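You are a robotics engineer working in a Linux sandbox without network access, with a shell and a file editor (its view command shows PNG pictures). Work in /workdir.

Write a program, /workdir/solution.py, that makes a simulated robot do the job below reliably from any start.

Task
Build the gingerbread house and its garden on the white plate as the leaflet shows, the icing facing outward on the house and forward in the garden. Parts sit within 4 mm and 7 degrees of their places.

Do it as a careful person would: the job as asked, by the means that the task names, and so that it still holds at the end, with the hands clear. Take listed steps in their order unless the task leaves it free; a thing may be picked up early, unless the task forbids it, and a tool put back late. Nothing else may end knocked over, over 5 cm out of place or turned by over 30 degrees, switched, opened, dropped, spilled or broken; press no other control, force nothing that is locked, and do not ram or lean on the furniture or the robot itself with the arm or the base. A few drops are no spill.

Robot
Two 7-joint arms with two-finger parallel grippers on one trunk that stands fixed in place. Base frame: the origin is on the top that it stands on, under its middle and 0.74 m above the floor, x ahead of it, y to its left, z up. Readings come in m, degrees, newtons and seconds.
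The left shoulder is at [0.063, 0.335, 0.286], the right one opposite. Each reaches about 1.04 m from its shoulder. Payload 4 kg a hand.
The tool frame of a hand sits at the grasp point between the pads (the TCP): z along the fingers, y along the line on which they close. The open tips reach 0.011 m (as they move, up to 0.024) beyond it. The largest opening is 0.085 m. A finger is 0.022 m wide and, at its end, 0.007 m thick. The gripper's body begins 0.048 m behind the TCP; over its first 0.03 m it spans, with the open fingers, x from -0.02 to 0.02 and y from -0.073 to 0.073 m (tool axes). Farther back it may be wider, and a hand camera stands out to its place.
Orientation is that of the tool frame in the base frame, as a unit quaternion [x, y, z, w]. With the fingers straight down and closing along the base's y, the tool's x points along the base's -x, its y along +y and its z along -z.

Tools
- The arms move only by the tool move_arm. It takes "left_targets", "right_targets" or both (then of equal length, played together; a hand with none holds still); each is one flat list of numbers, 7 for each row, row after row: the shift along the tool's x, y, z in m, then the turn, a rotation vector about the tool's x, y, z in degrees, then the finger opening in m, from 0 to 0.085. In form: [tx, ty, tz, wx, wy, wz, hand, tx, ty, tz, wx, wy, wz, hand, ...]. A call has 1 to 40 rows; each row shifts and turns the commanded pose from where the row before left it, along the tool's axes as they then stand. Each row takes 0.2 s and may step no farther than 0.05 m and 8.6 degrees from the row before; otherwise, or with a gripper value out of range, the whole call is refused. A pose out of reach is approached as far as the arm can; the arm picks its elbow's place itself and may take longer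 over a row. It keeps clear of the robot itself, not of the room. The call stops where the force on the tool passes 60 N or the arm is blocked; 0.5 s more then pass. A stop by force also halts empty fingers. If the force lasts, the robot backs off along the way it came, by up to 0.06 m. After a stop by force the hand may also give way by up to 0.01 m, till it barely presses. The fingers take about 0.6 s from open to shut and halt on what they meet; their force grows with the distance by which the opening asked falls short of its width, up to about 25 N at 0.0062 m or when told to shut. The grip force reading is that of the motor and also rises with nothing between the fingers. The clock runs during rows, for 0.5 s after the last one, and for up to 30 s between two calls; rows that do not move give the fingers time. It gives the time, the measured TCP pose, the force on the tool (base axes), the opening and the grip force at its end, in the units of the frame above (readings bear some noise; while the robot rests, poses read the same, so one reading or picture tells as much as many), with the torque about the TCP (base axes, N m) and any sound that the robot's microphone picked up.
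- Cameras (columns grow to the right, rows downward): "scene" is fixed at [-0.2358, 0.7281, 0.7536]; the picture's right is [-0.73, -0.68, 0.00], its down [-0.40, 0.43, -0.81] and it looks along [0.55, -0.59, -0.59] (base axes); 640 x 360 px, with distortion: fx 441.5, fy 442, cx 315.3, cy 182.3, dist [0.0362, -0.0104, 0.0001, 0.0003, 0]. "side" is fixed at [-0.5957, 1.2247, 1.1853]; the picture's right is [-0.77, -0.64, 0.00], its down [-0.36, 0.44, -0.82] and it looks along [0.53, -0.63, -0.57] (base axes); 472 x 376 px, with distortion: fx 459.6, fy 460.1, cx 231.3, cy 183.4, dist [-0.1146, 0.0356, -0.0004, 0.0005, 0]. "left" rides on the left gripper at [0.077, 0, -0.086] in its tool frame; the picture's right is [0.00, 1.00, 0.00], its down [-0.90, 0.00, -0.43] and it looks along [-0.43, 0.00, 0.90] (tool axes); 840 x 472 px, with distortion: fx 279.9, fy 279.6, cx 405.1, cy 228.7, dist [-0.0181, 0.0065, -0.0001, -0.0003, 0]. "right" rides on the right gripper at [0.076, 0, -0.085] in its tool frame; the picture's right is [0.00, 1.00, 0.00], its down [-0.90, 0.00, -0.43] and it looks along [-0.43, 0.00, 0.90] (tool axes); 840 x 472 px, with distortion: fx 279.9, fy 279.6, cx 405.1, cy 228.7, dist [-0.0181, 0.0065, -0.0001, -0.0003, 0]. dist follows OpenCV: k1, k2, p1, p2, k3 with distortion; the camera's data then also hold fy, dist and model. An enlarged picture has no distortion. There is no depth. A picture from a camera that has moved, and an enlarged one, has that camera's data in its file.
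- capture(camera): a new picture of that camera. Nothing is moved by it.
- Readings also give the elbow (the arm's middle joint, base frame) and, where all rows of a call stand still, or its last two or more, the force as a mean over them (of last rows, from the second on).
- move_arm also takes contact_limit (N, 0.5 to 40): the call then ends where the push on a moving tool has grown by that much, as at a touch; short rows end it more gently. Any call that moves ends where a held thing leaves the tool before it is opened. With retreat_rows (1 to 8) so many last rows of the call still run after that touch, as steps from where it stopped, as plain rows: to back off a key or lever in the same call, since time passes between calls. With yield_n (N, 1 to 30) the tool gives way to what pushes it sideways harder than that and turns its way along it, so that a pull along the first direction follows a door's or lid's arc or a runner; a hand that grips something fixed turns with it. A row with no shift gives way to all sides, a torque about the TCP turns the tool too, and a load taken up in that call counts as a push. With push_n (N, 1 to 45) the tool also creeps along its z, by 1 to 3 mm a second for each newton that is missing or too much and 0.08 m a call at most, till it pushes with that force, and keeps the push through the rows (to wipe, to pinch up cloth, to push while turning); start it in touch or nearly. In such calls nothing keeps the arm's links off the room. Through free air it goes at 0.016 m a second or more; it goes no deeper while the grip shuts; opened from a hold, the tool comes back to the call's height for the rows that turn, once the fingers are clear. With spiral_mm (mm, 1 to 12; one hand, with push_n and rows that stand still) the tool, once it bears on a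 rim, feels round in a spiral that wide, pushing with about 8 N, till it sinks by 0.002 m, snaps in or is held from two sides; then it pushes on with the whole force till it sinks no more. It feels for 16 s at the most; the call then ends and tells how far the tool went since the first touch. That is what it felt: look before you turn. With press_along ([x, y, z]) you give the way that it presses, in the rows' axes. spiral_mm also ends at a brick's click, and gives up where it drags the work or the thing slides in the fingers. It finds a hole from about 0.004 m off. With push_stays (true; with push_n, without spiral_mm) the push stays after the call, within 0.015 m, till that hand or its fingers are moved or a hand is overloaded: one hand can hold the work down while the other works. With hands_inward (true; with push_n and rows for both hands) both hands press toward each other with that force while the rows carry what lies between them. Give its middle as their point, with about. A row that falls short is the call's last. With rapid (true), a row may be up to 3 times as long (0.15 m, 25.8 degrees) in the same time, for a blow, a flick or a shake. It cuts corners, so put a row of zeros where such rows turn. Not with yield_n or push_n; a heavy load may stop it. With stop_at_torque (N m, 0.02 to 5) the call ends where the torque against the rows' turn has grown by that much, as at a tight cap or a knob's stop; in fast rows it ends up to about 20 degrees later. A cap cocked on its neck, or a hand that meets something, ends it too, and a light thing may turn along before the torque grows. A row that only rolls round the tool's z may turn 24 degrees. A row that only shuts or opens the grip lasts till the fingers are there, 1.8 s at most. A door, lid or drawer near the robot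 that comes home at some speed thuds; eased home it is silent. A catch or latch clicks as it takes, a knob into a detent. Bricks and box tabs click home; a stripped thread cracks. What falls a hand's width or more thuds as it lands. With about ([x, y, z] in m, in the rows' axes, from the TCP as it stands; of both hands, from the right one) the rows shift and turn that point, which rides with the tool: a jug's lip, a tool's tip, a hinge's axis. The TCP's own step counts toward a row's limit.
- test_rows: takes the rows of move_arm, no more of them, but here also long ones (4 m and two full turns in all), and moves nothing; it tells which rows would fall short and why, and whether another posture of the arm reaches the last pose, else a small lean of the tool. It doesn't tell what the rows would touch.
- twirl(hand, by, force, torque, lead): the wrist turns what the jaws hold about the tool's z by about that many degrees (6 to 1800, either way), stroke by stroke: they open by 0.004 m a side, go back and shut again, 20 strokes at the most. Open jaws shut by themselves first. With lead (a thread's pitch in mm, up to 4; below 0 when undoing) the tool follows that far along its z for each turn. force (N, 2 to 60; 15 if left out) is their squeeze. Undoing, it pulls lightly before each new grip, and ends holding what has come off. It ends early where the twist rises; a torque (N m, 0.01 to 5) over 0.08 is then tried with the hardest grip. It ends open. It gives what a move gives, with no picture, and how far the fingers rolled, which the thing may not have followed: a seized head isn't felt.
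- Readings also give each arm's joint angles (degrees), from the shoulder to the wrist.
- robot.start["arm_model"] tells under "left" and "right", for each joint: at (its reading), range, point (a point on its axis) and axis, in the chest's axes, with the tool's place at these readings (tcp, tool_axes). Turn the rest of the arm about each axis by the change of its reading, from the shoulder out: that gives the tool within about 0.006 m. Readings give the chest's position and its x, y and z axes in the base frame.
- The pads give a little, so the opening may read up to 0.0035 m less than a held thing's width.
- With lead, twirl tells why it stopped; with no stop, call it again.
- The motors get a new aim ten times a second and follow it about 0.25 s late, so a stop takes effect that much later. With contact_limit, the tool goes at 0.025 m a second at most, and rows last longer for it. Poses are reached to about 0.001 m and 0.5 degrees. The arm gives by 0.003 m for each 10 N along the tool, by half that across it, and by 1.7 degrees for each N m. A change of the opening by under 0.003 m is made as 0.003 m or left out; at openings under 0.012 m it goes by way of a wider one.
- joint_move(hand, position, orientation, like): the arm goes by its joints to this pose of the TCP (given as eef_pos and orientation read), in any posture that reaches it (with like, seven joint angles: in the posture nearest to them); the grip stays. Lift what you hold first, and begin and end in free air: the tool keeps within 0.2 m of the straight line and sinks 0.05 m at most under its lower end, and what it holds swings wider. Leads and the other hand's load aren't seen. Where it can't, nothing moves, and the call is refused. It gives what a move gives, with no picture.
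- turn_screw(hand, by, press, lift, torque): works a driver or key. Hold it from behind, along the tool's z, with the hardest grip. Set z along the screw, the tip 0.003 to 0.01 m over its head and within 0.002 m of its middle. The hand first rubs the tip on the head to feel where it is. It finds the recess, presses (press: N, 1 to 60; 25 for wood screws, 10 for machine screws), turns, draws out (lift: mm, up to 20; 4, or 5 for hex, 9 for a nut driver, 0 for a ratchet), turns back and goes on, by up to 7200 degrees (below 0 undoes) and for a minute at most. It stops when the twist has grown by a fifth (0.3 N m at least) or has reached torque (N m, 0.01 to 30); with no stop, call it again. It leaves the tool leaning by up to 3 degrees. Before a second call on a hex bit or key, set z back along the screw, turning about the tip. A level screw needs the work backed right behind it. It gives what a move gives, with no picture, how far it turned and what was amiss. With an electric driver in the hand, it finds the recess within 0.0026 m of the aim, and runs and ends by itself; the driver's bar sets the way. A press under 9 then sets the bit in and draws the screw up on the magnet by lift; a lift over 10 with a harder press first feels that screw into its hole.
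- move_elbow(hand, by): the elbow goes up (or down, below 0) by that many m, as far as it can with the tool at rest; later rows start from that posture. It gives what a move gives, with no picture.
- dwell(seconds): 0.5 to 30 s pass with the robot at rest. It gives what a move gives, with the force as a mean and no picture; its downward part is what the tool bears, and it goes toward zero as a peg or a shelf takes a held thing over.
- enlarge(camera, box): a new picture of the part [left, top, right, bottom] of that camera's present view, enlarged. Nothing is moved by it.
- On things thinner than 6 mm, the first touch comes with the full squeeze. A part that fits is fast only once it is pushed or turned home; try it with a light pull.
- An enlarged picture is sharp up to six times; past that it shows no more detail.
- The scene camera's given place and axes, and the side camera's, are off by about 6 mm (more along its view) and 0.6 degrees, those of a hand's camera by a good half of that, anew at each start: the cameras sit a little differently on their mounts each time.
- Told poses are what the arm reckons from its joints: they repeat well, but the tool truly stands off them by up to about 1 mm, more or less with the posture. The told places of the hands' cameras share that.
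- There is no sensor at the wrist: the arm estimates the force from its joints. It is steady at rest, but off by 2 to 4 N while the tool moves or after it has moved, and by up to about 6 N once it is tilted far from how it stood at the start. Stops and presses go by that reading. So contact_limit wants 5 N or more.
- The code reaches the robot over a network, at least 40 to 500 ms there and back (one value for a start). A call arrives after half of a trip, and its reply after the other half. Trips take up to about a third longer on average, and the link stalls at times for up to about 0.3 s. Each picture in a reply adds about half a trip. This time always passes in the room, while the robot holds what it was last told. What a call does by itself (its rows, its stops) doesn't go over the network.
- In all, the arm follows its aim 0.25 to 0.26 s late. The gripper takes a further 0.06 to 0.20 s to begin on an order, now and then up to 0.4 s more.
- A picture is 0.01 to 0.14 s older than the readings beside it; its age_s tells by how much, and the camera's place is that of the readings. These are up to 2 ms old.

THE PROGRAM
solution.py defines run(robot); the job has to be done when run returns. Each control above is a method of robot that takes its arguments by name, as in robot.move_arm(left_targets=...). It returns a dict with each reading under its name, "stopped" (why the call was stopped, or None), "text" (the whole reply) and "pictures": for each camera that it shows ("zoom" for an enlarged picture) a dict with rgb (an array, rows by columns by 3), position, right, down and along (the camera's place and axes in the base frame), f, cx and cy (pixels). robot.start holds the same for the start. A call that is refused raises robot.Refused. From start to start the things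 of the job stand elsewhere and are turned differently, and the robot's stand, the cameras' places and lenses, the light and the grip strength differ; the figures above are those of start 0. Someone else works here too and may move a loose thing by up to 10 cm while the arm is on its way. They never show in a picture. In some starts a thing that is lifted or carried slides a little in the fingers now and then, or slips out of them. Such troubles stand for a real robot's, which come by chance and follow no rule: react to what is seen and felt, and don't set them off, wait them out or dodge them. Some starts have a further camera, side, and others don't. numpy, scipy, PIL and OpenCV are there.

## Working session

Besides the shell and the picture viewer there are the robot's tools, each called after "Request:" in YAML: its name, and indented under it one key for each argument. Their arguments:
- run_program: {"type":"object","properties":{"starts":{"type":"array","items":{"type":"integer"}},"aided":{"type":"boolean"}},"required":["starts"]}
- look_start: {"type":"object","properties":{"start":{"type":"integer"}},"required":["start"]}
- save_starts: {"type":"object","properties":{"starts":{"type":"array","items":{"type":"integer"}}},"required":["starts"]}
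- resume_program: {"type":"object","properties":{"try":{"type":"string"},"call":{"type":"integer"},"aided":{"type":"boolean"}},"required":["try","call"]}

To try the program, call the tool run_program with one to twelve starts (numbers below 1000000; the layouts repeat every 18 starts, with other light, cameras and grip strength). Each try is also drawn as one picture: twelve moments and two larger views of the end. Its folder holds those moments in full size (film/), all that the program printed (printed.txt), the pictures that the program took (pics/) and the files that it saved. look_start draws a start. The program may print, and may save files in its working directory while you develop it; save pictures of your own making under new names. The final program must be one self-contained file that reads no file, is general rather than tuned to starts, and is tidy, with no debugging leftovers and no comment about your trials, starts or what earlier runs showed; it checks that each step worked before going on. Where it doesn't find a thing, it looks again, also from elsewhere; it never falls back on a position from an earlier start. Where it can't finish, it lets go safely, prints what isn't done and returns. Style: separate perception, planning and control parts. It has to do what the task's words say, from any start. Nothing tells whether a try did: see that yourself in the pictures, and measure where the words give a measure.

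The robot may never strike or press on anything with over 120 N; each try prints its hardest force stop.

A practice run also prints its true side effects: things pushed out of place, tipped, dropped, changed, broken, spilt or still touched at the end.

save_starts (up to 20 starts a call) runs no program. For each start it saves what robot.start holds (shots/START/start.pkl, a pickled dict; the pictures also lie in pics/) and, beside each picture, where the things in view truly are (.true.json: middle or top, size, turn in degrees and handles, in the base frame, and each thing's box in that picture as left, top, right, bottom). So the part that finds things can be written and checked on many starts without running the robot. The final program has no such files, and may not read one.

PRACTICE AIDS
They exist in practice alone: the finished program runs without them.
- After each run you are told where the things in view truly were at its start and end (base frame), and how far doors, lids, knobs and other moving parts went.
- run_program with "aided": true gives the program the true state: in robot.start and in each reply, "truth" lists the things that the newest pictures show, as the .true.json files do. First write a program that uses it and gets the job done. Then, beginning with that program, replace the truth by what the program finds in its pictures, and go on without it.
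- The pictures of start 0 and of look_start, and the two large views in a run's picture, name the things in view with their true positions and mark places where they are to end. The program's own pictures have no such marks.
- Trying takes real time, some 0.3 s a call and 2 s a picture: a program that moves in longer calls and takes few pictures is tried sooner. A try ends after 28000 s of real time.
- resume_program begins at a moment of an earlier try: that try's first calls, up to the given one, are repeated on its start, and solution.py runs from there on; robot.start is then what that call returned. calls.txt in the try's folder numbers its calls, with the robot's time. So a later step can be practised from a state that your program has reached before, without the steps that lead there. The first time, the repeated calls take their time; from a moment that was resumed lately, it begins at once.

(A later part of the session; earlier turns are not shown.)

```bash
cd /workdir && cat src/s3_perception.py
```

```text
# ==================================================================================================
# Perception
# ==================================================================================================

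def leeway(x, y, z, roll, pitch, yaw):
    """How far a pose may be off, from millimetres and degrees."""
    return np.r_[np.array([x, y, z]) * MM, np.radians([roll, pitch, yaw])] + 1e-7


class View:
    """An undistorted picture with its camera's pose and the known bodies that block its sight."""

    def __init__(self, picture, correction=np.eye(4), blockers=NO_BALLS):
        u, _, v = np.linalg.svd(np.column_stack([picture["right"], picture["down"], picture["along"]]))
        self.told = make_pose(u @ v, picture["position"])
        self.pose = self.told @ correction
        self.f, self.middle = picture["f"], np.array([picture["cx"], picture["cy"]])
        self.rgb = np.asarray(picture["rgb"], np.float32)
        self.blockers = blockers
        self.maps = colour_maps(self.rgb)

    @property
    def eye(self):
        return self.pose[:3, 3]

    def project(self, points):
        local = transform(inverse(self.pose), points)
        return self.f * local[..., :2] / np.maximum(local[..., 2:], 1e-3) + self.middle

    def pixel_size(self, points):
        return np.maximum(dot(points - self.eye, self.pose[:3, 2]), 0.01) / self.f

    def sample(self, image, points):
        """The image's values at a table of points; not a number outside the picture."""
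        pixels = self.project(points).astype(np.float32)
        return cv2.remap(image, pixels, None, cv2.INTER_LINEAR, borderValue=(np.nan,) * 4)

    def shows(self, points, blockers=NO_BALLS):
        pixels = self.project(points)
        inside = np.all((pixels > 4) & (pixels < np.array(self.rgb.shape[1::-1]) - 5), axis=1)
        return inside & ~hidden(points, self.eye, join_balls([self.blockers, blockers]))


def colour_maps(rgb):
    """How much each pixel looks like each of the kit's colours, whatever the brightness."""
    smooth = cv2.GaussianBlur(rgb, (0, 0), 0.8)
    red, green, blue = np.moveaxis(np.log(np.maximum(smooth - 0.6 * np.percentile(smooth, 0.3), 0) + 6), 2, 0)
    a, b = red - green, green - blue
    maps = {
        "brown": ramp(a, 0.25, 0.4) * ramp(b, 0.1, 0.22) * ramp(b - a, 0.35, 0.2) * ramp(a - b, 0.7, 0.5),
        "red": ramp(a - b, 0.4, 0.7) * ramp(b, -0.35, -0.2),
        "yellow": ramp(b - a, 0.35, 0.6) * ramp(a, -0.15, 0.0),
        "green": ramp(-a, 0.3, 0.5) * ramp(b, 0.2, 0.4),
        "white": smooth.min(2),
    }
    maps["biscuit"] = np.maximum(maps["brown"], maps["green"])
    pale = ramp(np.hypot(a, b), 0.3, 0.15)
    surroundings = cv2.medianBlur(maps["white"].astype(np.uint8), 41) + 1.0
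    maps["pale"] = (pale * ramp(maps["white"] / surroundings, 1.1, 1.3)).astype(np.float32)
    maps["striped"] = np.maximum(maps["red"], maps["pale"])
    maps["striped"] = cv2.morphologyEx(maps["striped"], cv2.MORPH_CLOSE, np.ones((3, 3)))
    filled = np.max([maps[name] for name in ("biscuit", "red", "yellow")], axis=0)
    maps["solid"] = cv2.morphologyEx(filled, cv2.MORPH_CLOSE, np.ones((5, 5)))
    return maps


# ---- Fitting a shape to the edges in pictures ----

@dataclass
class Edges:
    """Silhouette points of a shape in one view, and how far out along their normals the edges lie."""
    points: np.ndarray
    normals: np.ndarray
    offsets: np.ndarray
    pixel: np.ndarray
    expected: int

    def matches(self):
        return int(np.sum(np.abs(self.offsets) < 0.35 * MM + self.pixel))


def step_strength(view, colour, ladder):
    """For each rung of each ladder of points, how clearly the colour ends there."""
    def either_side(values):
        return (values[:, :-6] + values[:, 1:-5]) / 2, (values[:, 5:-1] + values[:, 6:]) / 2

    if colour == "stick":
        inner, outer = either_side(np.log(view.sample(view.rgb, ladder) + 10))
        change = np.abs(inner - outer).max(2)
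        return 0.35 * np.sqrt(change / 0.06) * ramp(np.ptp(inner, axis=2), 0.35, 0.25)
    inner, outer = either_side(view.sample(view.maps[colour], ladder))
    if colour == "white":
        return 1.6 * (inner - outer) / (np.fmax.reduce(inner, axis=1, keepdims=True) + 1)
    return inner - outer


def find_edges(view, colour, points, normals, reach):
    """Offsets along the normals at which the colour ends; not a number where it doesn't."""
    pixel = view.pixel_size(points)
    rungs = int(np.clip(np.ceil(reach / np.median(pixel)), 2, 80))
    steps = np.arange(-rungs - 4, rungs + 5)
    ladder = points[:, None] + (steps * pixel[:, None])[..., None] * normals[:, None]
    strength = np.nan_to_num(step_strength(view, colour, ladder))
    best = np.argmax(strength - 0.3 * np.abs(steps[3:-3]) / rungs * strength.max(1, keepdims=True), axis=1)
    rows = np.arange(len(points))
    found = strength[rows, best] > 0.35
    offsets = steps[3:-3][best].astype(float)
    for _ in range(2):
        rgb = view.sample(view.rgb, points[:, None] + ((offsets[:, None] + np.arange(-4, 5)) * pixel[:, None])[..., None] * normals[:, None])
        inner, outer = rgb[:, :2].mean(1), rgb[:, -2:].mean(1)
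        share = dot(rgb[:, 2:-2] - outer[:, None], (inner - outer)[:, None]) / (dot(inner - outer, inner - outer)[:, None] + 1)
        offsets += np.nan_to_num(np.clip(share, 0, 1).sum(1) - 2.5)
    return np.where(found, offsets * pixel, np.nan)


def trace(view, shape, pose, reach, blockers=NO_BALLS):
    points, normals, offsets = [np.zeros((0, 3))], [np.zeros((0, 3))], [np.zeros(0)]
    for colour, local_points, local_normals in shape.contours(transform(inverse(pose), view.eye)):
        where, outward = transform(pose, local_points), local_normals @ pose[:3, :3].T
        seen = view.shows(where, blockers)
        if seen.any():
            points.append(where[seen])
            normals.append(outward[seen])
            offsets.append(find_edges(view, colour, where[seen], outward[seen], reach))
    points, normals, offsets = map(np.concatenate, (points, normals, offsets))
    found = np.isfinite(offsets)
    return Edges(points[found], normals[found], offsets[found], view.pixel_size(points[found]), len(points))


def levers(edges, frame):
    """How the edges move along their normals for a small step expressed in a frame."""
    axes = frame[:3, :3]
    return np.hstack([edges.normals @ axes, np.cross(edges.points - frame[:3, 3], edges.normals) @ axes])


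def robust_step(traces, jacobians, so_far, spread, reach):
    """The step that best explains the offsets, given a prior; each view's edges may swell a little."""
    pixel = np.concatenate([edges.pixel for edges in traces])
    offsets = np.concatenate([edges.offsets for edges in traces]) / pixel
    swell = np.repeat(np.eye(len(traces)), [len(edges.pixel) for edges in traces], axis=0)
    design = np.hstack([np.vstack(jacobians) / pixel[:, None], swell])
    stiffness = np.r_[spread, np.full(len(traces), 0.2)] ** -2.0
    pull = -stiffness * np.r_[so_far, np.zeros(len(traces))]
    step = np.zeros(design.shape[1])
    for tolerance in (0.8, 0.5, 0.3, 0.2):
        scale = np.maximum(tolerance * reach / pixel, 0.6)
        weighted = design.T / (1 + ((offsets - design @ step) / scale) ** 2) ** 2
        step = np.linalg.solve(weighted @ design + np.diag(stiffness), weighted @ offsets + pull)
    return step[:len(spread)]


def narrowing(reach):
    return np.r_[reach, np.geomspace(reach, 0.8 * MM, 2 + int(np.log2(reach / (0.8 * MM)) * 1.3))]


@dataclass
class Fit:
    pose: np.ndarray
    traces: list

    @property
    def quality(self):
        """The share of the silhouette in sight that lies on an edge."""
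        return sum(edges.matches() for edges in self.traces) / max(sum(edges.expected for edges in self.traces), 20)


def fit(shape, guess, views, spread, reach, frame=None, blockers=NO_BALLS):
    """Fits a shape's pose to the views. The spread is about the frame: by default level, at its centre."""
    frame = shift(*transform(guess, shape.centre)) if frame is None else frame
    local, step = inverse(frame) @ guess, np.zeros(6)
    for window in narrowing(reach):
        traces = [trace(view, shape, frame @ nudge(step) @ local, window, blockers) for view in views]
        step += robust_step(traces, [levers(edges, frame @ shift(*step[:3])) for edges in traces], step, spread, window)
    return Fit(frame @ nudge(step) @ local, traces)


def calibrate(views, plate):
    """The correction of a hand camera's mount and the plate's pose, from that camera's views of it."""
    arm_error = leeway(0.3, 0.3, 0.3, 0.05, 0.05, 0.05)
    spread = np.r_[leeway(20, 20, 0.6, 0.05, 0.05, 10), leeway(4, 4, 5, 0.4, 0.4, 0.4), np.tile(arm_error, len(views))]
    step = np.zeros(len(spread))
    for window in np.r_[narrowing(8 * MM), 0.8 * MM]:
        pose = plate @ nudge(step)
        traces = [trace(view, PLATE, pose, window) for view in views]
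        jacobians = [np.hstack([levers(edges, pose), -levers(edges, view.pose), np.kron(own, -levers(edges, view.pose))])
                     for edges, view, own in zip(traces, views, np.eye(len(views)))]
        step += robust_step(traces, jacobians, step, spread, window)
        for view, own_error in zip(views, step[12:].reshape(-1, 6)):
            view.pose = view.told @ nudge(step[6:12] + own_error)
    return nudge(step[6:12]), Fit(plate @ nudge(step), traces)


# ---- Searching for things ----

def find_plate(view, around):
    """The plate's pose from its pattern of dark slots, anywhere within 0.4 m of a point."""
    pitch = 2.5 * MM
    xs, ys = (middle + np.arange(-160, 161) * pitch for middle in around[:2])
    above = view.sample(view.maps["white"], grid(xs, ys, [PLATE_TOP]).reshape(len(xs), len(ys), 3))
    above = cv2.GaussianBlur(np.log(np.nan_to_num(above, nan=np.nanmedian(above)) + 20), (0, 0), 0.8)
    inner, outer = (PLATE.rim[::2] + side * 3.5 * MM * PLATE.rim_normals[::2] for side in (-1, 1))
    peaks = []
    for yaw in range(0, 360, 3):
        kernel = np.zeros((141, 141), np.float32)
        for points, weight in ((inner, 1), (outer, -1)):
            cells = np.round(transform(turn("z", yaw), points) / pitch).astype(int) + 70
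            np.add.at(kernel, (cells[:, 0], cells[:, 1]), weight)
        score = cv2.filter2D(above, -1, kernel, borderType=cv2.BORDER_REPLICATE)
        i, j = np.unravel_index(np.argmax(score), score.shape)
        peaks.append((score[i, j], shift(xs[i], ys[j], PLATE_TOP) @ turn("z", yaw)))
    guesses = [pose for _, pose in sorted(peaks, key=lambda peak: -peak[0])[:6]]
    fits = [fit(PLATE, guess, [view], leeway(20, 20, 6, 0.5, 0.5, 5), 6 * MM) for guess in guesses]
    return max(fits, key=lambda found: found.quality)


class Hull:
    """Level slices of the space over the table, marked where all views show a colour."""
    PITCH, RISE, CELLS = 2 * MM, 3 * MM, 171
    SEEN_AS = {"biscuit": "solid", "stick": "pale"}

    def __init__(self, views, around):
        self.views, self.slices = views, {}
        self.xs, self.ys = (middle + np.arange(-self.CELLS, self.CELLS + 1) * self.PITCH for middle in around[:2])

    def slice(self, colour, height):
        key = self.SEEN_AS.get(colour, colour), round(height / self.RISE)
        if key not in self.slices:
            points = grid(self.xs, self.ys, [key[1] * self.RISE]).reshape(len(self.xs), len(self.ys), 3)
            seen = np.array([view.sample(view.maps[key[0]], points) for view in self.views])
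            least = np.sort(seen, axis=0)[:2]
            self.slices[key] = np.nan_to_num(0.75 * least[0] + 0.25 * least[1])
        return self.slices[key]

    def candidates(self, shape, rest, count):
        """The poses, each a resting pose turned and shifted over the table, that suit the slices best."""
        probes = probes_of(shape, rest)
        anchor = probes[0][1]
        marked = self.slice(probes[0][0], anchor[2]) > 0.6
        cells = np.argwhere(marked[46:-46, 46:-46]) + 46
        yaws = np.arange(0, 360 if shape in LOLLIPOPS or shape.foot and rest[2, 2] < 0.5 else 180, 5)
        turns = np.array([turn("z", yaw)[:2, :2] for yaw in yaws])
        score = np.zeros((len(cells), len(yaws)), np.float32)
        for colour, point, weight in probes:
            offset = np.round(turns @ (point - anchor)[:2] / self.PITCH).astype(int)
            score += weight * self.slice(colour, point[2])[cells[:, :1] + offset[:, 0], cells[:, 1:] + offset[:, 1]]
        poses = []
        while len(poses) < count and score.size and score.max() > 0.35:
            i, j = np.unravel_index(np.argmax(score), score.shape)
            where = shift(self.xs[cells[i, 0]], self.ys[cells[i, 1]])
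            poses.append(where @ turn("z", yaws[j]) @ shift(-anchor[0], -anchor[1]) @ rest)
            score[np.linalg.norm(cells - cells[i], axis=1) * self.PITCH < 22 * MM] = 0
        return poses


def probes_of(shape, rest):
    """Weighted points that should, or should not, show a colour; the first is the most central."""
    probes = []
    floor = TRAY_FLOOR + HOLDER_HEIGHT if rest[2, 2] > 0.9 else -1.0
    around = np.array([direction(azimuth, 0) for azimuth in range(0, 360, 45)])
    for solid in shape.solids:
        balls = move_balls(rest, solid.balls())
        balls = balls[balls[:, 2] > floor]
        inner = balls[np.argsort(np.linalg.norm(balls[:, :3] - balls[:, :3].mean(0), axis=1)), :3]
        outer = (inner[:, None] + (balls[0, 3] + 6 * MM) * around).reshape(-1, 3)
        outer = outer[cKDTree(inner).query(outer)[0] > balls[0, 3] + 5 * MM]
        for points, weight in ((inner, 1.0), (outer, -0.7)):
            points = points[np.linspace(0, len(points) - 1, min(len(points), 50)).astype(int)]
            probes += [(solid.colour, point, weight / len(points) / len(shape.solids)) for point in points]
    return probes


def resting_poses(shape):
    """The ways in which a part stands or lies on its tray."""
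    on_tray = shift(z=TRAY_FLOOR)
    if shape is ROOF:
        return [on_tray @ shift(z=SKIN) @ turn("x", -90)]
    if shape is CANDY:
        return [shift(z=21 * MM)]
    if shape in LOLLIPOPS:
        return [on_tray, on_tray @ shift(z=2.7 * MM) @ turn("y", 81.5)]
    return [on_tray]


def holder_balls(part):
    """The holder that an upright part stands in."""
    length, width = part.shape.foot + 1.5 * MM, 4.5 * MM
    points = grid(span(-length, length, 4 * MM), [-width, width], [3 * MM, HOLDER_HEIGHT - 3 * MM])
    return move_balls(part.pose, as_balls(points, 3.5 * MM))


def own_holder(part):
    return holder_balls(part) if part.pose[2, 2] > 0.9 and part.shape not in (ROOF, CANDY) else NO_BALLS


def refit(part, views, others, reach=6 * MM):
    """Fits a part that is at rest near its known pose."""
    blockers = join_balls([other.balls for other in others] + [own_holder(part)])
    return fit(part.shape, part.pose, views, leeway(8, 8, 1.2, 0.7, 0.7, 8), reach, blockers=blockers)


def face_colours(part, views, others, side):
    """The shares of a biscuit's face that are decorated, red and yellow; None if no view shows it well."""
    points = transform(part.pose, part.shape.solids[0].face(3.5 * MM, 1.5 * MM) + [0, side * SKIN, 0])
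    blockers = join_balls([other.balls for other in others] + [own_holder(part)]) + [0, 0, 0, 2 * MM]
    samples = []
    for view in views:
        seen = view.shows(points, blockers)
        if seen.mean() > 0.45 and angle_between(view.eye - part.centre, side * part.pose[:3, 1]) < 72:
            white, red, yellow, green = (view.sample(view.maps[name], points[None, seen])
                                         for name in ("white", "red", "yellow", "green"))
            iced = (white > 1.35 * np.percentile(white, 30) + 12) | (np.max([red, yellow, green], axis=0) > 0.6)
            samples.append([iced.mean(), np.mean(red > 0.6), np.mean(yellow > 0.6)])
    return np.mean(samples, axis=0) if samples else None


def identify(part, views, others):
    """Turns a biscuit's frame so that its icing is toward -y and tells the gables apart, if the views allow."""
    if part.shape not in UPRIGHT_BISCUITS:
        return part
    front, back = (face_colours(part, views, others, side) for side in (-1, 1))
    iced = [0.05 if face is None else face[0] for face in (front, back)]
    if abs(iced[0] - iced[1]) < 0.035:
        return None
    pose, face = (part.pose, front) if iced[0] > iced[1] else (part.pose @ turn("z", 180), back)
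    if part.shape not in (WINDOW_GABLE, DOOR_GABLE):
        return Part(part.shape, pose)
    if face is None or abs(face[1] - face[2]) < 0.015:
        return None
    return Part(DOOR_GABLE if face[1] > face[2] else WINDOW_GABLE, pose)


def has_stripes(part, views):
    """Whether a candy stick shows both red and white in every view that it is in."""
    axis = part.balls[None, :, :3]
    shares = [[np.mean(view.sample(view.maps[name], axis) > 0.4) for name in ("red", "pale")]
              for view in views if view.shows(axis[0]).all()]
    return bool(shares) and np.min(np.median(shares, axis=0)) > 0.12


def find_parts(views, around, wanted, known=()):
    """The parts of the wanted shapes that the views show, apart from those already known."""
    hull, proposals = Hull(views, around), []
    for shape in dict.fromkeys(WINDOW_GABLE if shape is DOOR_GABLE else shape for shape in wanted):
        for rest in resting_poses(shape):
            for pose in hull.candidates(shape, rest, 6):
                found = refit(Part(shape, pose), views, known)
                proposals.append((found.quality, Part(shape, found.pose)))
    parts = []
    for quality, part in sorted(proposals, key=lambda proposal: -proposal[0]):
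        others = [*known, *parts]
        if quality > 0.3 and not any(overlap(part, other) for other in others):
            found = refit(part, views, others, 2 * MM)
            part.pose = found.pose
            part.quality = found.quality  #DBG
            if found.quality > 0.5 and (part.shape is not CANDY or has_stripes(part, views)):
                parts.append(part)
    return parts


def overlap(part, other):
    return np.mean(cKDTree(other.balls[:, :3]).query(part.balls[:, :3])[0] < 5 * MM) > 0.15
```

```bash
cd /workdir && cat src/s4_planning.py
```

```text
# ==================================================================================================
# Planning
# ==================================================================================================

FINGER_TIP = 24 * MM
WIDE_OPEN = 85 * MM
OPEN_BY = 9 * MM
BACK_OFF = 45 * MM
HEADROOM = 0.14
REST = np.radians([-35, 5, 0, 80, 0, 95, 0])
MAST = as_balls([(0, 0, 0.02), (0, 0, 0.08), (0, 0, 0.13)], 0.062)
MAST = join_balls([MAST, as_balls([(-0.45 * rise, 0, 0.14 + rise) for rise in span(0.03, 0.7, 0.04)], 0.04)])


# ---- The arms ----

def hand_balls(opening):
    """The gripper, its camera and the wrist, in the tool's frame."""
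    half, tip = opening / MM / 2, FINGER_TIP / MM - 13 * (max(opening - 10 * MM, 0) / (75 * MM)) ** 2
    links = np.linspace((half + 14, tip - 40), (55 + half / 5, -62), 5).tolist() + [(46, -74), (32, -85)]
    finger = [(x, half + 3.5, tip - back, 3.5) for x in (-7.8, -2.6, 2.6, 7.8) for back in (3.2, 9)]
    finger += [(x, half + 8, tip - back, 6) for x in (-5.5, 5.5) for back in (12, 20, 28, 35)]
    finger += [(x, y, z, 10) for x in (-8, 8) for y, z in links]
    body = [(0, 0, -72, 24), (0, 0, -105, 40), (0, 0, -135, 40), (-38, 0, -101, 26), (84, 0, -98, 27),
            (55, 0, -118, 24), (55, -18, -180, 34), (55, 18, -180, 34)]
    body += [(0, 0, z, 50) for z in (-180, -225, -270, -310)]
    return np.array(finger + [(x, -y, z, r) for x, y, z, r in finger] + body) * MM


class Kinematics:
    """One arm's joints, from the robot's own model of it. Joint angles are in radians here."""

    def __init__(self, start, side):
        model = start["arm_model"][side]
        chest = make_pose(np.array(start["chest axes"]).T, start["chest position"])
        self.zero, self.limits = np.radians(model["at"]), np.radians(model["range"])
        self.limits[3, 0] = np.radians(12)
        self.axes = unit(np.array(model["axis"]) @ chest[:3, :3].T)
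        self.points = transform(chest, model["point"])
        self.tool = make_pose(Rotation.from_quat(start[side + "_orientation"]).as_matrix(), start[side + "_eef_pos"])
        self.shoulder = self.points[1]
        self.upper_arm, self.forearm = (np.linalg.norm(self.points[i + 2] - self.points[i]) for i in (1, 3))
        self.wrist_to_tool = np.linalg.norm(self.tool[:3, 3] - self.points[5])
        self.column = as_balls([(*self.shoulder[:2], z) for z in span(0.0, self.shoulder[2], 0.05)], 0.056)

    def forward(self, joints):
        """Tool poses, and the joints' points and axes, for a stack of postures."""
        chain, points, axes = np.tile(np.eye(4), (len(joints), 1, 1)), [], []
        for point, axis, angles in zip(self.points, self.axes, (joints - self.zero).T):
            points.append(chain[:, :3, :3] @ point + chain[:, :3, 3])
            axes.append(chain[:, :3, :3] @ axis)
            link = np.tile(np.eye(4), (len(joints), 1, 1))
            link[:, :3, :3] = Rotation.from_rotvec(angles[:, None] * axis).as_matrix()
            link[:, :3, 3] = point - link[:, :3, :3] @ point
            chain = chain @ link
        return chain @ self.tool, np.stack(points, 1), np.stack(axes, 1)

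    def solve(self, tools):
        """Elbow-up postures for a stack of tool poses, and their degrees to the nearest joint limit."""
        def angle_about(axis, first, second):
            return np.arctan2(dot(np.cross(first, second), axis), dot(first, second))

        wrist = tools[:, :3, 3] - self.wrist_to_tool * tools[:, :3, 2]
        reach, a, b = wrist - self.shoulder, self.upper_arm, self.forearm
        far = np.clip(np.linalg.norm(reach, axis=1), 0.15, a + b - 0.004)
        joints = np.zeros((len(tools), 7))
        joints[:, 0] = np.sign(self.axes[0, 2]) * np.arctan2(reach[:, 1], reach[:, 0])
        joints[:, 1] = np.radians(angle_between(reach, UP)) - np.arccos((a * a + far * far - b * b) / (2 * a * far))
        joints[:, 3] = np.pi - np.arccos((a * a + b * b - far * far) / (2 * a * b))
        for _ in range(3):
            _, points, axes = self.forward(joints)
            rates = np.cross(axes[:, [0, 1, 3]], points[:, 5:6] - points[:, [0, 1, 3]])
            step = np.linalg.solve(rates @ rates.transpose(0, 2, 1) + 1e-5 * np.eye(3), rates @ (wrist - points[:, 5])[..., None])
            joints[:, [0, 1, 3]] += np.clip(step[..., 0], -0.4, 0.4)
        reached, points, axes = self.forward(joints)
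        hinge = unit(np.cross(reached[:, :3, 2], tools[:, :3, 2]))
        joints[:, 4] = angle_about(axes[:, 4], axes[:, 5], hinge)
        joints[:, 5] = angle_about(hinge, reached[:, :3, 2], tools[:, :3, 2])
        flipped = np.abs(joints[:, 4]) > np.radians(125)
        joints[flipped, 4] -= np.pi * np.sign(joints[flipped, 4])
        joints[flipped, 5] *= -1
        reached, _, axes = self.forward(joints)
        joints[:, 6] = angle_about(axes[:, 6], reached[:, :3, 0], tools[:, :3, 0])
        miss = np.linalg.norm(self.forward(joints)[0][:, :3, 3] - tools[:, :3, 3], axis=1)
        margin = np.degrees(np.minimum(joints - self.limits[:, 0], self.limits[:, 1] - joints).min(1))
        margin = np.minimum(margin, np.degrees(np.abs(joints[:, 5])) - 10)
        return joints, np.where(miss < 4 * MM, margin, -90.0)

    def body(self, joints, in_tool):
        """For a stack of postures, the balls that ride on the tool followed by those of the links."""
        tools, points, _ = self.forward(joints)
        links = np.concatenate([np.linspace(points[:, 1], points[:, 3], 9)[2:], np.linspace(points[:, 3], points[:, 5], 7)[1:]])
        links = np.concatenate([links, np.full(links.shape[:2] + (1,), 0.055)], axis=2).transpose(1, 0, 2)
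        return np.concatenate([move_balls(tools, in_tool), links], axis=1)


# ---- What is in the way ----

class Obstacles:
    """What one arm has to keep clear of. Beyond the far edge of the work, unknown things may stand."""
    FAR = 40 * MM

    def __init__(self, balls, column, far_edge, floor=TRAY_FLOOR):
        fine = balls[:, 3] < 9 * MM
        self.fine, self.coarse = balls[fine], balls[~fine]
        self.column, self.far_edge, self.floor = column, far_edge, floor
        self.tree = cKDTree(self.fine[:, :3])

    def gap(self, bodies):
        """The least distance of each body in a stack from the known obstacles and from the trays."""
        def against(balls, others):
            squares = dot(balls[..., :3], balls[..., :3])[..., None] - 2 * balls[..., :3] @ others[:, :3].T + dot(others[:, :3], others[:, :3])
            return (np.sqrt(np.maximum(squares, 0)) - others[:, 3] - balls[..., 3:]).min((1, 2))

        slim = bodies[0, :, 3] < 9 * MM
        over_floor = bodies[..., 2] - bodies[..., 3] - np.where(slim, self.floor, 25 * MM)
        distance, nearest = self.tree.query(bodies[..., :3], distance_upper_bound=0.07)
        to_fine = distance - np.r_[self.fine[:, 3], 0.0][nearest] - bodies[..., 3]
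        on_hand = bodies[:, ~slim & (bodies[0, :, 3] < 0.054)]
        gaps = [over_floor.min(1), to_fine.min(1), against(bodies, self.coarse), against(on_hand, self.column)]
        return np.minimum(np.min(gaps, axis=0), self.FAR)

    def height(self, bodies, near_floor=HEADROOM):
        """How far each body stays above anything that could stand unnoticed on the table."""
        beyond = bodies[..., 0] + bodies[..., 3] - self.far_edge
        floor = np.where(beyond > 0, HEADROOM + 0.15 * ramp(beyond, 0.08, 0.17), near_floor)
        return (bodies[..., 2] - bodies[..., 3] - floor).min(1)

    def room(self, bodies):
        """The clearance for free motion, which stays above the work."""
        return np.minimum(self.gap(bodies) - 20 * MM, self.height(bodies))


class World:
    """What is known of the table. Each arm keeps its own pose of the plate, as the two differ slightly."""

    def __init__(self, arms):
        self.arms, self.plates = arms, {}
        self.loose, self.built = [], {}
        self.clutter, self.vacant = NO_BALLS, []
        self.far_edge = 0.4

    def other(self, arm):
        return self.arms[1 - self.arms.index(arm)]

    def standing(self, plate):
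        return [Part(place.shape, plate @ pose) for place, pose in self.built.items()]

    def parts(self, arm, but=None):
        return [part for part in self.loose if part is not but] + self.standing(self.plates.get(arm))

    def obstacles(self, arm, but=None, other_postures=None):
        """All that an arm must avoid, but for one part; the other arm counts in the given postures or as it stands."""
        balls = [part.balls for part in self.parts(arm, but)] + [self.clutter, MAST, self.other(arm).balls(other_postures)]
        floor = min(TRAY_FLOOR, np.min(but.balls[:, 2] - but.balls[:, 3])) if but else TRAY_FLOOR
        return Obstacles(join_balls(balls), arm.kinematics.column, self.far_edge, floor)


def plan_route(kinematics, start, goal, in_tool, obstacles):
    """Postures that lead from start to goal through free air by straight joint motion, or None."""
    def room(first, last):
        steps = np.linspace(first, last, 2 + int(np.degrees(np.abs(last - first).max()) / 3))
        return obstacles.room(kinematics.body(steps, in_tool)).min()

    needed = min(room(start, start), room(goal, goal), 0.0) - 6 * MM
    ends = kinematics.forward(np.array([start, goal]))[0]
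    lifts = [kinematics.solve(shifted(ends, rise * UP)) for rise in (0.06, 0.14)]
    first, last = ([[]] + [[joints[i]] for joints, margin in lifts if margin[i] > 2] for i in (0, 1))
    rests = [np.r_[base, REST[1:6], roll] for base in (REST[0], start[0], goal[0]) for roll in (start[6], goal[6])]
    for middle in [[]] + [[posture] for posture in rests]:
        for before, after in itertools.product(first, last):
            route = [start, *before, *middle, *after, goal]
            if all(room(a, b) >= needed for a, b in zip(route, route[1:])):
                return route
    return None


# ---- Views ----

def camera_pose(eye, target, roll=0.0, squint=0.0):
    """A hand camera's pose that has the target in the part of its picture which the fingers leave free."""
    along = unit(target - eye)
    right = unit(np.cross(UP, along))
    level = make_pose(np.column_stack([right, np.cross(along, right), along]), eye)
    return level @ turn("z", roll) @ turn("y", squint) @ turn("x", -14)


def eyes_near(target, azimuth, elevation, distance):
    """Camera places about a wished-for one, each with the cost of its departure."""
    return [(target + (distance + farther) * direction(azimuth + turned, min(elevation + raised, 86)),
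             abs(turned) / 15 + raised / 8 + farther / 0.05)
            for turned in (0, -15, 15, -30, 30, -50, 50) for raised in (0, 8, 16) for farther in (0, 0.05, 0.1)]


def sight_share(shape, pose, eye, blockers):
    """The share of a part's lower silhouette that an eye can see."""
    points = transform(pose, np.vstack([points for _, points, _ in shape.contours(transform(inverse(pose), eye))]))
    points = points[points[:, 2] < points[:, 2].min() + 35 * MM][::2]
    return 1.0 - hidden(points, eye, blockers).mean()


def eyes_beside(part, own_eye, blockers):
    """Camera places that see a held part across the line of sight of the hand that holds it."""
    foot = part.centre
    foot[2] = part.balls[:, 2].min() + 15 * MM
    own = unit((own_eye - foot) * [1, 1, 0])
    eyes = []
    for azimuth, elevation in itertools.product(range(0, 360, 15), (28, 38, 48, 58)):
        across = np.linalg.norm(np.cross(own, direction(azimuth, 0)))
        if across > 0.55:
            share = sight_share(part.shape, part.pose, foot + 0.3 * direction(azimuth, elevation), blockers)
            eyes += [(foot + distance * direction(azimuth, elevation), 6 * (1 - across) + 8 * (1 - share) + elevation / 20 + distance / 0.1)
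                     for distance in (0.26, 0.33, 0.4) if share > 0.4]
    return foot, eyes


def plan_views(arm, target, eyes, rolls, squints, obstacles):
    """The postures that give one of the views: best first, and last those to which the straight way is blocked."""
    def free(postures):
        return obstacles.room(arm.kinematics.body(postures, arm.in_tool(arm.opening))) > 0 if len(postures) else []

    views = [(eye, roll, squint, cost + abs(squint) / 40) for eye, cost in eyes for roll in rolls for squint in squints]
    if not views:
        return
    tools = np.array([camera_pose(eye, target, roll, squint) for eye, roll, squint, _ in views]) @ inverse(arm.camera)
    joints, margin = arm.kinematics.solve(tools)
    costs = np.array([view[3] for view in views]) + np.degrees(np.abs(joints - arm.joints).max(1)) / 90
    joints, blocked = joints[margin > 5][np.argsort(costs[margin > 5])], []
    for batch in np.split(joints, range(40, len(joints), 40)):
        for posture in batch[free(batch)]:
            if free(np.linspace(arm.joints, posture, 8)[3:-1]).all():
                yield posture
            else:
                blocked.append(posture)
    yield from blocked


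# ---- Grasps ----

@dataclass(frozen=True)
class Grip:
    """The opening that the fingers read on a thing, usually and at least, and by how much less is asked of them."""
    width: float
    least: float
    squeeze: float
    most: float


FACE_GRIP = Grip(6.8 * MM, 6.1 * MM, 0.4 * MM, 0.9 * MM)
KNOB_GRIP = Grip(17.0 * MM, 15.5 * MM, 0.4 * MM, 0.9 * MM)
HEAD_GRIP = Grip(20.8 * MM, 18.5 * MM, 0.6 * MM, 0.9 * MM)
BALL_GRIP = Grip(23.2 * MM, 19.5 * MM, 0.6 * MM, 0.9 * MM)
STICK_GRIP = Grip(5.8 * MM, 4.5 * MM, 0.4 * MM, 0.9 * MM)
CANDY_GRIP = Grip(10.9 * MM, 9.0 * MM, 1.0 * MM, 2.0 * MM)
FACE_SPOTS = {WINDOW_GABLE: [(0, 103)], DOOR_GABLE: [(0, 103)], TREE: [(0, 65)], MAN: [(0, 61)],
              WALL: [(0, 54), (-16, 54), (16, 54)], FENCE: [(0, 30), (-14.4, 30), (14.4, 30)]}


@dataclass(eq=False)
class Grasp:
    """The tool's pose in a part's frame, and the spot between the pads in the tool's frame."""
    tool: np.ndarray
    spot: np.ndarray
    grip: Grip
    cost: float


def pinches(frame, tilt, grip, depth, cost=0.0, sideways=0.0):
    """Both ways to pinch a frame's origin along its y, coming down its z and tilted about that y."""
    for flip in (1, -1):
        spot = np.array([flip * sideways, 0.0, FINGER_TIP - depth])
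        tool = frame @ turn("y", 180 + tilt) @ turn("z", 90 - 90 * flip) @ shift(*-spot)
        yield Grasp(tool, spot, grip, cost)


def low_corner_depth(reach, tilt):
    """How far past a spot the tips may go if their lowest corner is to reach so far below it."""
    return (reach - 11 * MM * abs(np.sin(np.radians(tilt)))) / np.cos(np.radians(tilt))


def grasps_of(part):
    """The grasps that suit a part's shape and come more or less from above."""
    shape, grasps = part.shape, []
    for x, z in FACE_SPOTS.get(shape, []):
        for tilt in span(-55, 55, 5):
            grasps += pinches(shift(x * MM, 0, z * MM), tilt, FACE_GRIP, 9 * MM, abs(x) / 12)
    if shape is MAN:
        for tilt in span(-30, 30, 7.5):
            depth = min(6.5 * MM, low_corner_depth(9 * MM, tilt))
            grasps += pinches(shift(z=59.5 * MM) @ turn("z", 90), tilt, HEAD_GRIP, depth)
    if shape is ROOF:
        for azimuth, tilt in itertools.product(range(0, 180, 30), span(-40, 40, 10)):
            frame = shift(y=-SKIN - 9 * MM) @ turn("x", 90) @ turn("z", azimuth)
            grasps += pinches(frame, tilt, KNOB_GRIP, low_corner_depth(6.5 * MM, tilt), abs(tilt) / 20)
    if shape is CANDY:
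        for roll, tilt in itertools.product(span(-45, 45, 15), span(-30, 30, 10)):
            grasps += pinches(turn("x", roll), tilt, CANDY_GRIP, low_corner_depth(3.5 * MM, tilt), abs(tilt) / 20)
    if shape in LOLLIPOPS and part.pose[2, 2] > 0.7:
        for azimuth, tilt in itertools.product(range(0, 360, 30), (0, 15, 25, 35)):
            grasps += pinches(shift(z=BALL_HEIGHT) @ turn("z", azimuth), tilt, BALL_GRIP, 6 * MM)
    elif shape in LOLLIPOPS:
        for azimuth, tilt, skew in itertools.product(range(0, 360, 15), (35, 45, 55, 65, 82, 97, 112), span(-30, 30, 15)):
            frame = turn("z", azimuth) @ turn("y", tilt) @ turn("z", skew)
            grasps += pinches(shift(z=BALL_HEIGHT) @ frame, 0, BALL_GRIP, 5 * MM, abs(skew) / 15, 4 * MM * (tilt < 60))
            if tilt > 80 and skew == 0:
                grasps += pinches(shift(z=35 * MM) @ frame, 0, STICK_GRIP, 3 * MM, 3.0)
    axes = part.pose[2, :3] @ np.array([grasp.tool[:3, :3] for grasp in grasps])
    return [grasp for grasp, (_, y, z) in zip(grasps, axes) if z < -0.55 and abs(y) < (0.4 if shape in LOLLIPOPS else 0.75)]


def symmetries_of(shape):
    """The turns in a part's own frame that leave it looking the same."""
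    if shape is ROOF:
        return [np.eye(4), turn("y", 180)]
    if shape is CANDY:
        return [turn("z", end) @ turn("x", roll) for end in (0, 180) for roll in span(-45, 45, 15)]
    if shape in LOLLIPOPS:
        return [turn("z", yaw) for yaw in range(0, 360, 15)]
    return [np.eye(4)]


# ---- Picking and placing ----

def aloft(tools, in_tool):
    """The tool poses raised until all that rides on the tool is above the work."""
    balls = move_balls(tools, in_tool)
    lowest = (balls[..., 2] - balls[..., 3]).min(-1)
    return shifted(tools, np.maximum(HEADROOM + 15 * MM - lowest, 0.0)[..., None] * UP)


def station_costs(arm, shape, tools, grasps, way_out, obstacles):
    """What it costs to take or leave a part with each of the tool poses; infinite where it can't be done."""
    hand = arm.in_tool(max(grasp.grip.width for grasp in grasps[:1]) + OPEN_BY)
    backed, raised = tools @ shift(z=-BACK_OFF), shifted(tools, 30 * MM * way_out)
    bottoms = move_balls(raised @ inverse(np.array([grasp.tool for grasp in grasps])), shape.balls[::4])[..., 2].min(1)
    carried = shifted(raised, np.maximum(HEADROOM + 20 * MM - bottoms, 0.0)[:, None] * UP)
    stops = np.array([aloft(backed, hand), backed, tools, raised, aloft(carried, hand)])
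    joints, margin = arm.kinematics.solve(stops.reshape(-1, 4, 4))
    joints, margin = joints.reshape(5, -1, 7), margin.reshape(5, -1).min(0)
    swing = np.degrees(np.abs(np.diff(joints, axis=0)).max((0, 2)))
    costs = np.full(len(tools), np.inf)
    able = np.flatnonzero((margin > 2.5) & (swing < 50))
    if len(able):
        stages = [joints[2], (joints[1] + 3 * joints[2]) / 4, joints[1], joints[3], joints[0], joints[4]]
        bodies = [arm.kinematics.body(stage[able], hand) for stage in stages]
        gap = np.min([obstacles.gap(body) for body in bodies], axis=0)
        bulk = np.min([obstacles.gap(body[:, hand_bulk(body)]) for body in bodies], axis=0)
        unknown = -np.minimum(obstacles.height(bodies[0], 0.0), 0.0)
        lean = angle_between(tools[able, :3, 2], -UP)
        cost = (lean / 25) ** 2 + 3 * ramp(gap, 6 * MM, MM) + 3 * ramp(bulk, 30 * MM, 3 * MM) + unknown / (15 * MM)
        costs[able] = np.where((gap > MM) & (bulk > 4 * MM), cost + 2 * ramp(margin[able], 10, 2), np.inf)
    return costs, joints[0], joints[4]


def hand_bulk(bodies):
    return bodies[0, :, 3] > 9 * MM


@dataclass
class Transfer:
    """Which arm takes which part how to which place, and the part's pose there, in the place's frame."""
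    arm: object
    part: Part
    grasp: Grasp
    place: Place
    goal: np.ndarray
    cost: float


def transfers_by(arm, part, grasps, place, frame, obstacles):
    """The better ways for one arm to bring a part to a place with some grasps of one kind."""
    tools = part.pose @ np.array([grasp.tool for grasp in grasps])
    picks, _, lifted = station_costs(arm, part.shape, tools, grasps, UP, obstacles)
    picks += [grasp.cost for grasp in grasps]
    pairs = [(i, place.pose @ symmetry) for i in np.argsort(picks)[:40] if np.isfinite(picks[i])
             for symmetry in symmetries_of(part.shape)]
    if not pairs:
        return
    chosen = [i for i, _ in pairs]
    tools = np.array([frame @ shifted(goal, place.drop * place.way_out) @ grasps[i].tool for i, goal in pairs])
    costs, _, arrived = station_costs(arm, part.shape, tools, [grasps[i] for i in chosen], frame[:3, :3] @ place.way_out, obstacles)
    costs += picks[chosen] + np.degrees(np.abs(arrived - lifted[chosen]).max(1)) / 250
    for k in np.argsort(costs)[:8]:
        if np.isfinite(costs[k]):
            rise = (place.depth + 3 * MM) * UP
            eye, goal = transform(tools[k], arm.camera[:3, 3]) + rise, pairs[k][1]
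            unseen = 1 - sight_share(part.shape, shifted(frame @ goal, rise), eye, obstacles.fine)
            yield Transfer(arm, part, grasps[chosen[k]], place, goal, costs[k] + 4 * unseen)


def cost_of(transfer):
    return transfer.cost if transfer else 100.0


def plan_transfer(world, part, place, on_plate=True):
    """The best way for either arm to bring a part to a place, or None."""
    transfers, grasps = [], grasps_of(part)
    for arm, grip in itertools.product(world.arms, {grasp.grip for grasp in grasps}):
        transfers += transfers_by(arm, part, [grasp for grasp in grasps if grasp.grip is grip], place,
                                  world.plates[arm] if on_plate else np.eye(4), world.obstacles(arm, part, REST[None]))
    return min(transfers, key=cost_of, default=None)


def plan_next(world, parts, places):
    """The easiest transfer of the best way to share out like parts among their places."""
    plans = {(part, place): plan_transfer(world, part, place) for part in parts for place in places}
    shares = [list(zip(some_parts, some_places)) for some_parts in itertools.permutations(parts)
              for some_places in itertools.permutations(places)]
    best = min(shares, key=lambda share: sum(cost_of(plans[pair]) for pair in share))
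    return min((plans[pair] for pair in best), key=cost_of)


def plan_staging(world, part, place):
    """A transfer that lays a lollipop on a vacant spot so that it is easy to take, and the cost of what follows."""
    lying = resting_poses(part.shape)[1]
    stages = [shift(*spot[:2]) @ turn("z", yaw) @ shift(x=-BALL_HEIGHT / 2) @ lying
              for spot in world.vacant for yaw in range(0, 360, 30)]
    costs = [cost_of(plan_transfer(world, Part(part.shape, stage), place)) for stage in stages]
    for i in np.argsort(costs)[:4]:
        transfer = plan_transfer(world, part, Place(part.shape, stages[i], UP, 0.0), on_plate=False)
        if transfer:
            return transfer, costs[i]
    return None, cost_of(None)
```

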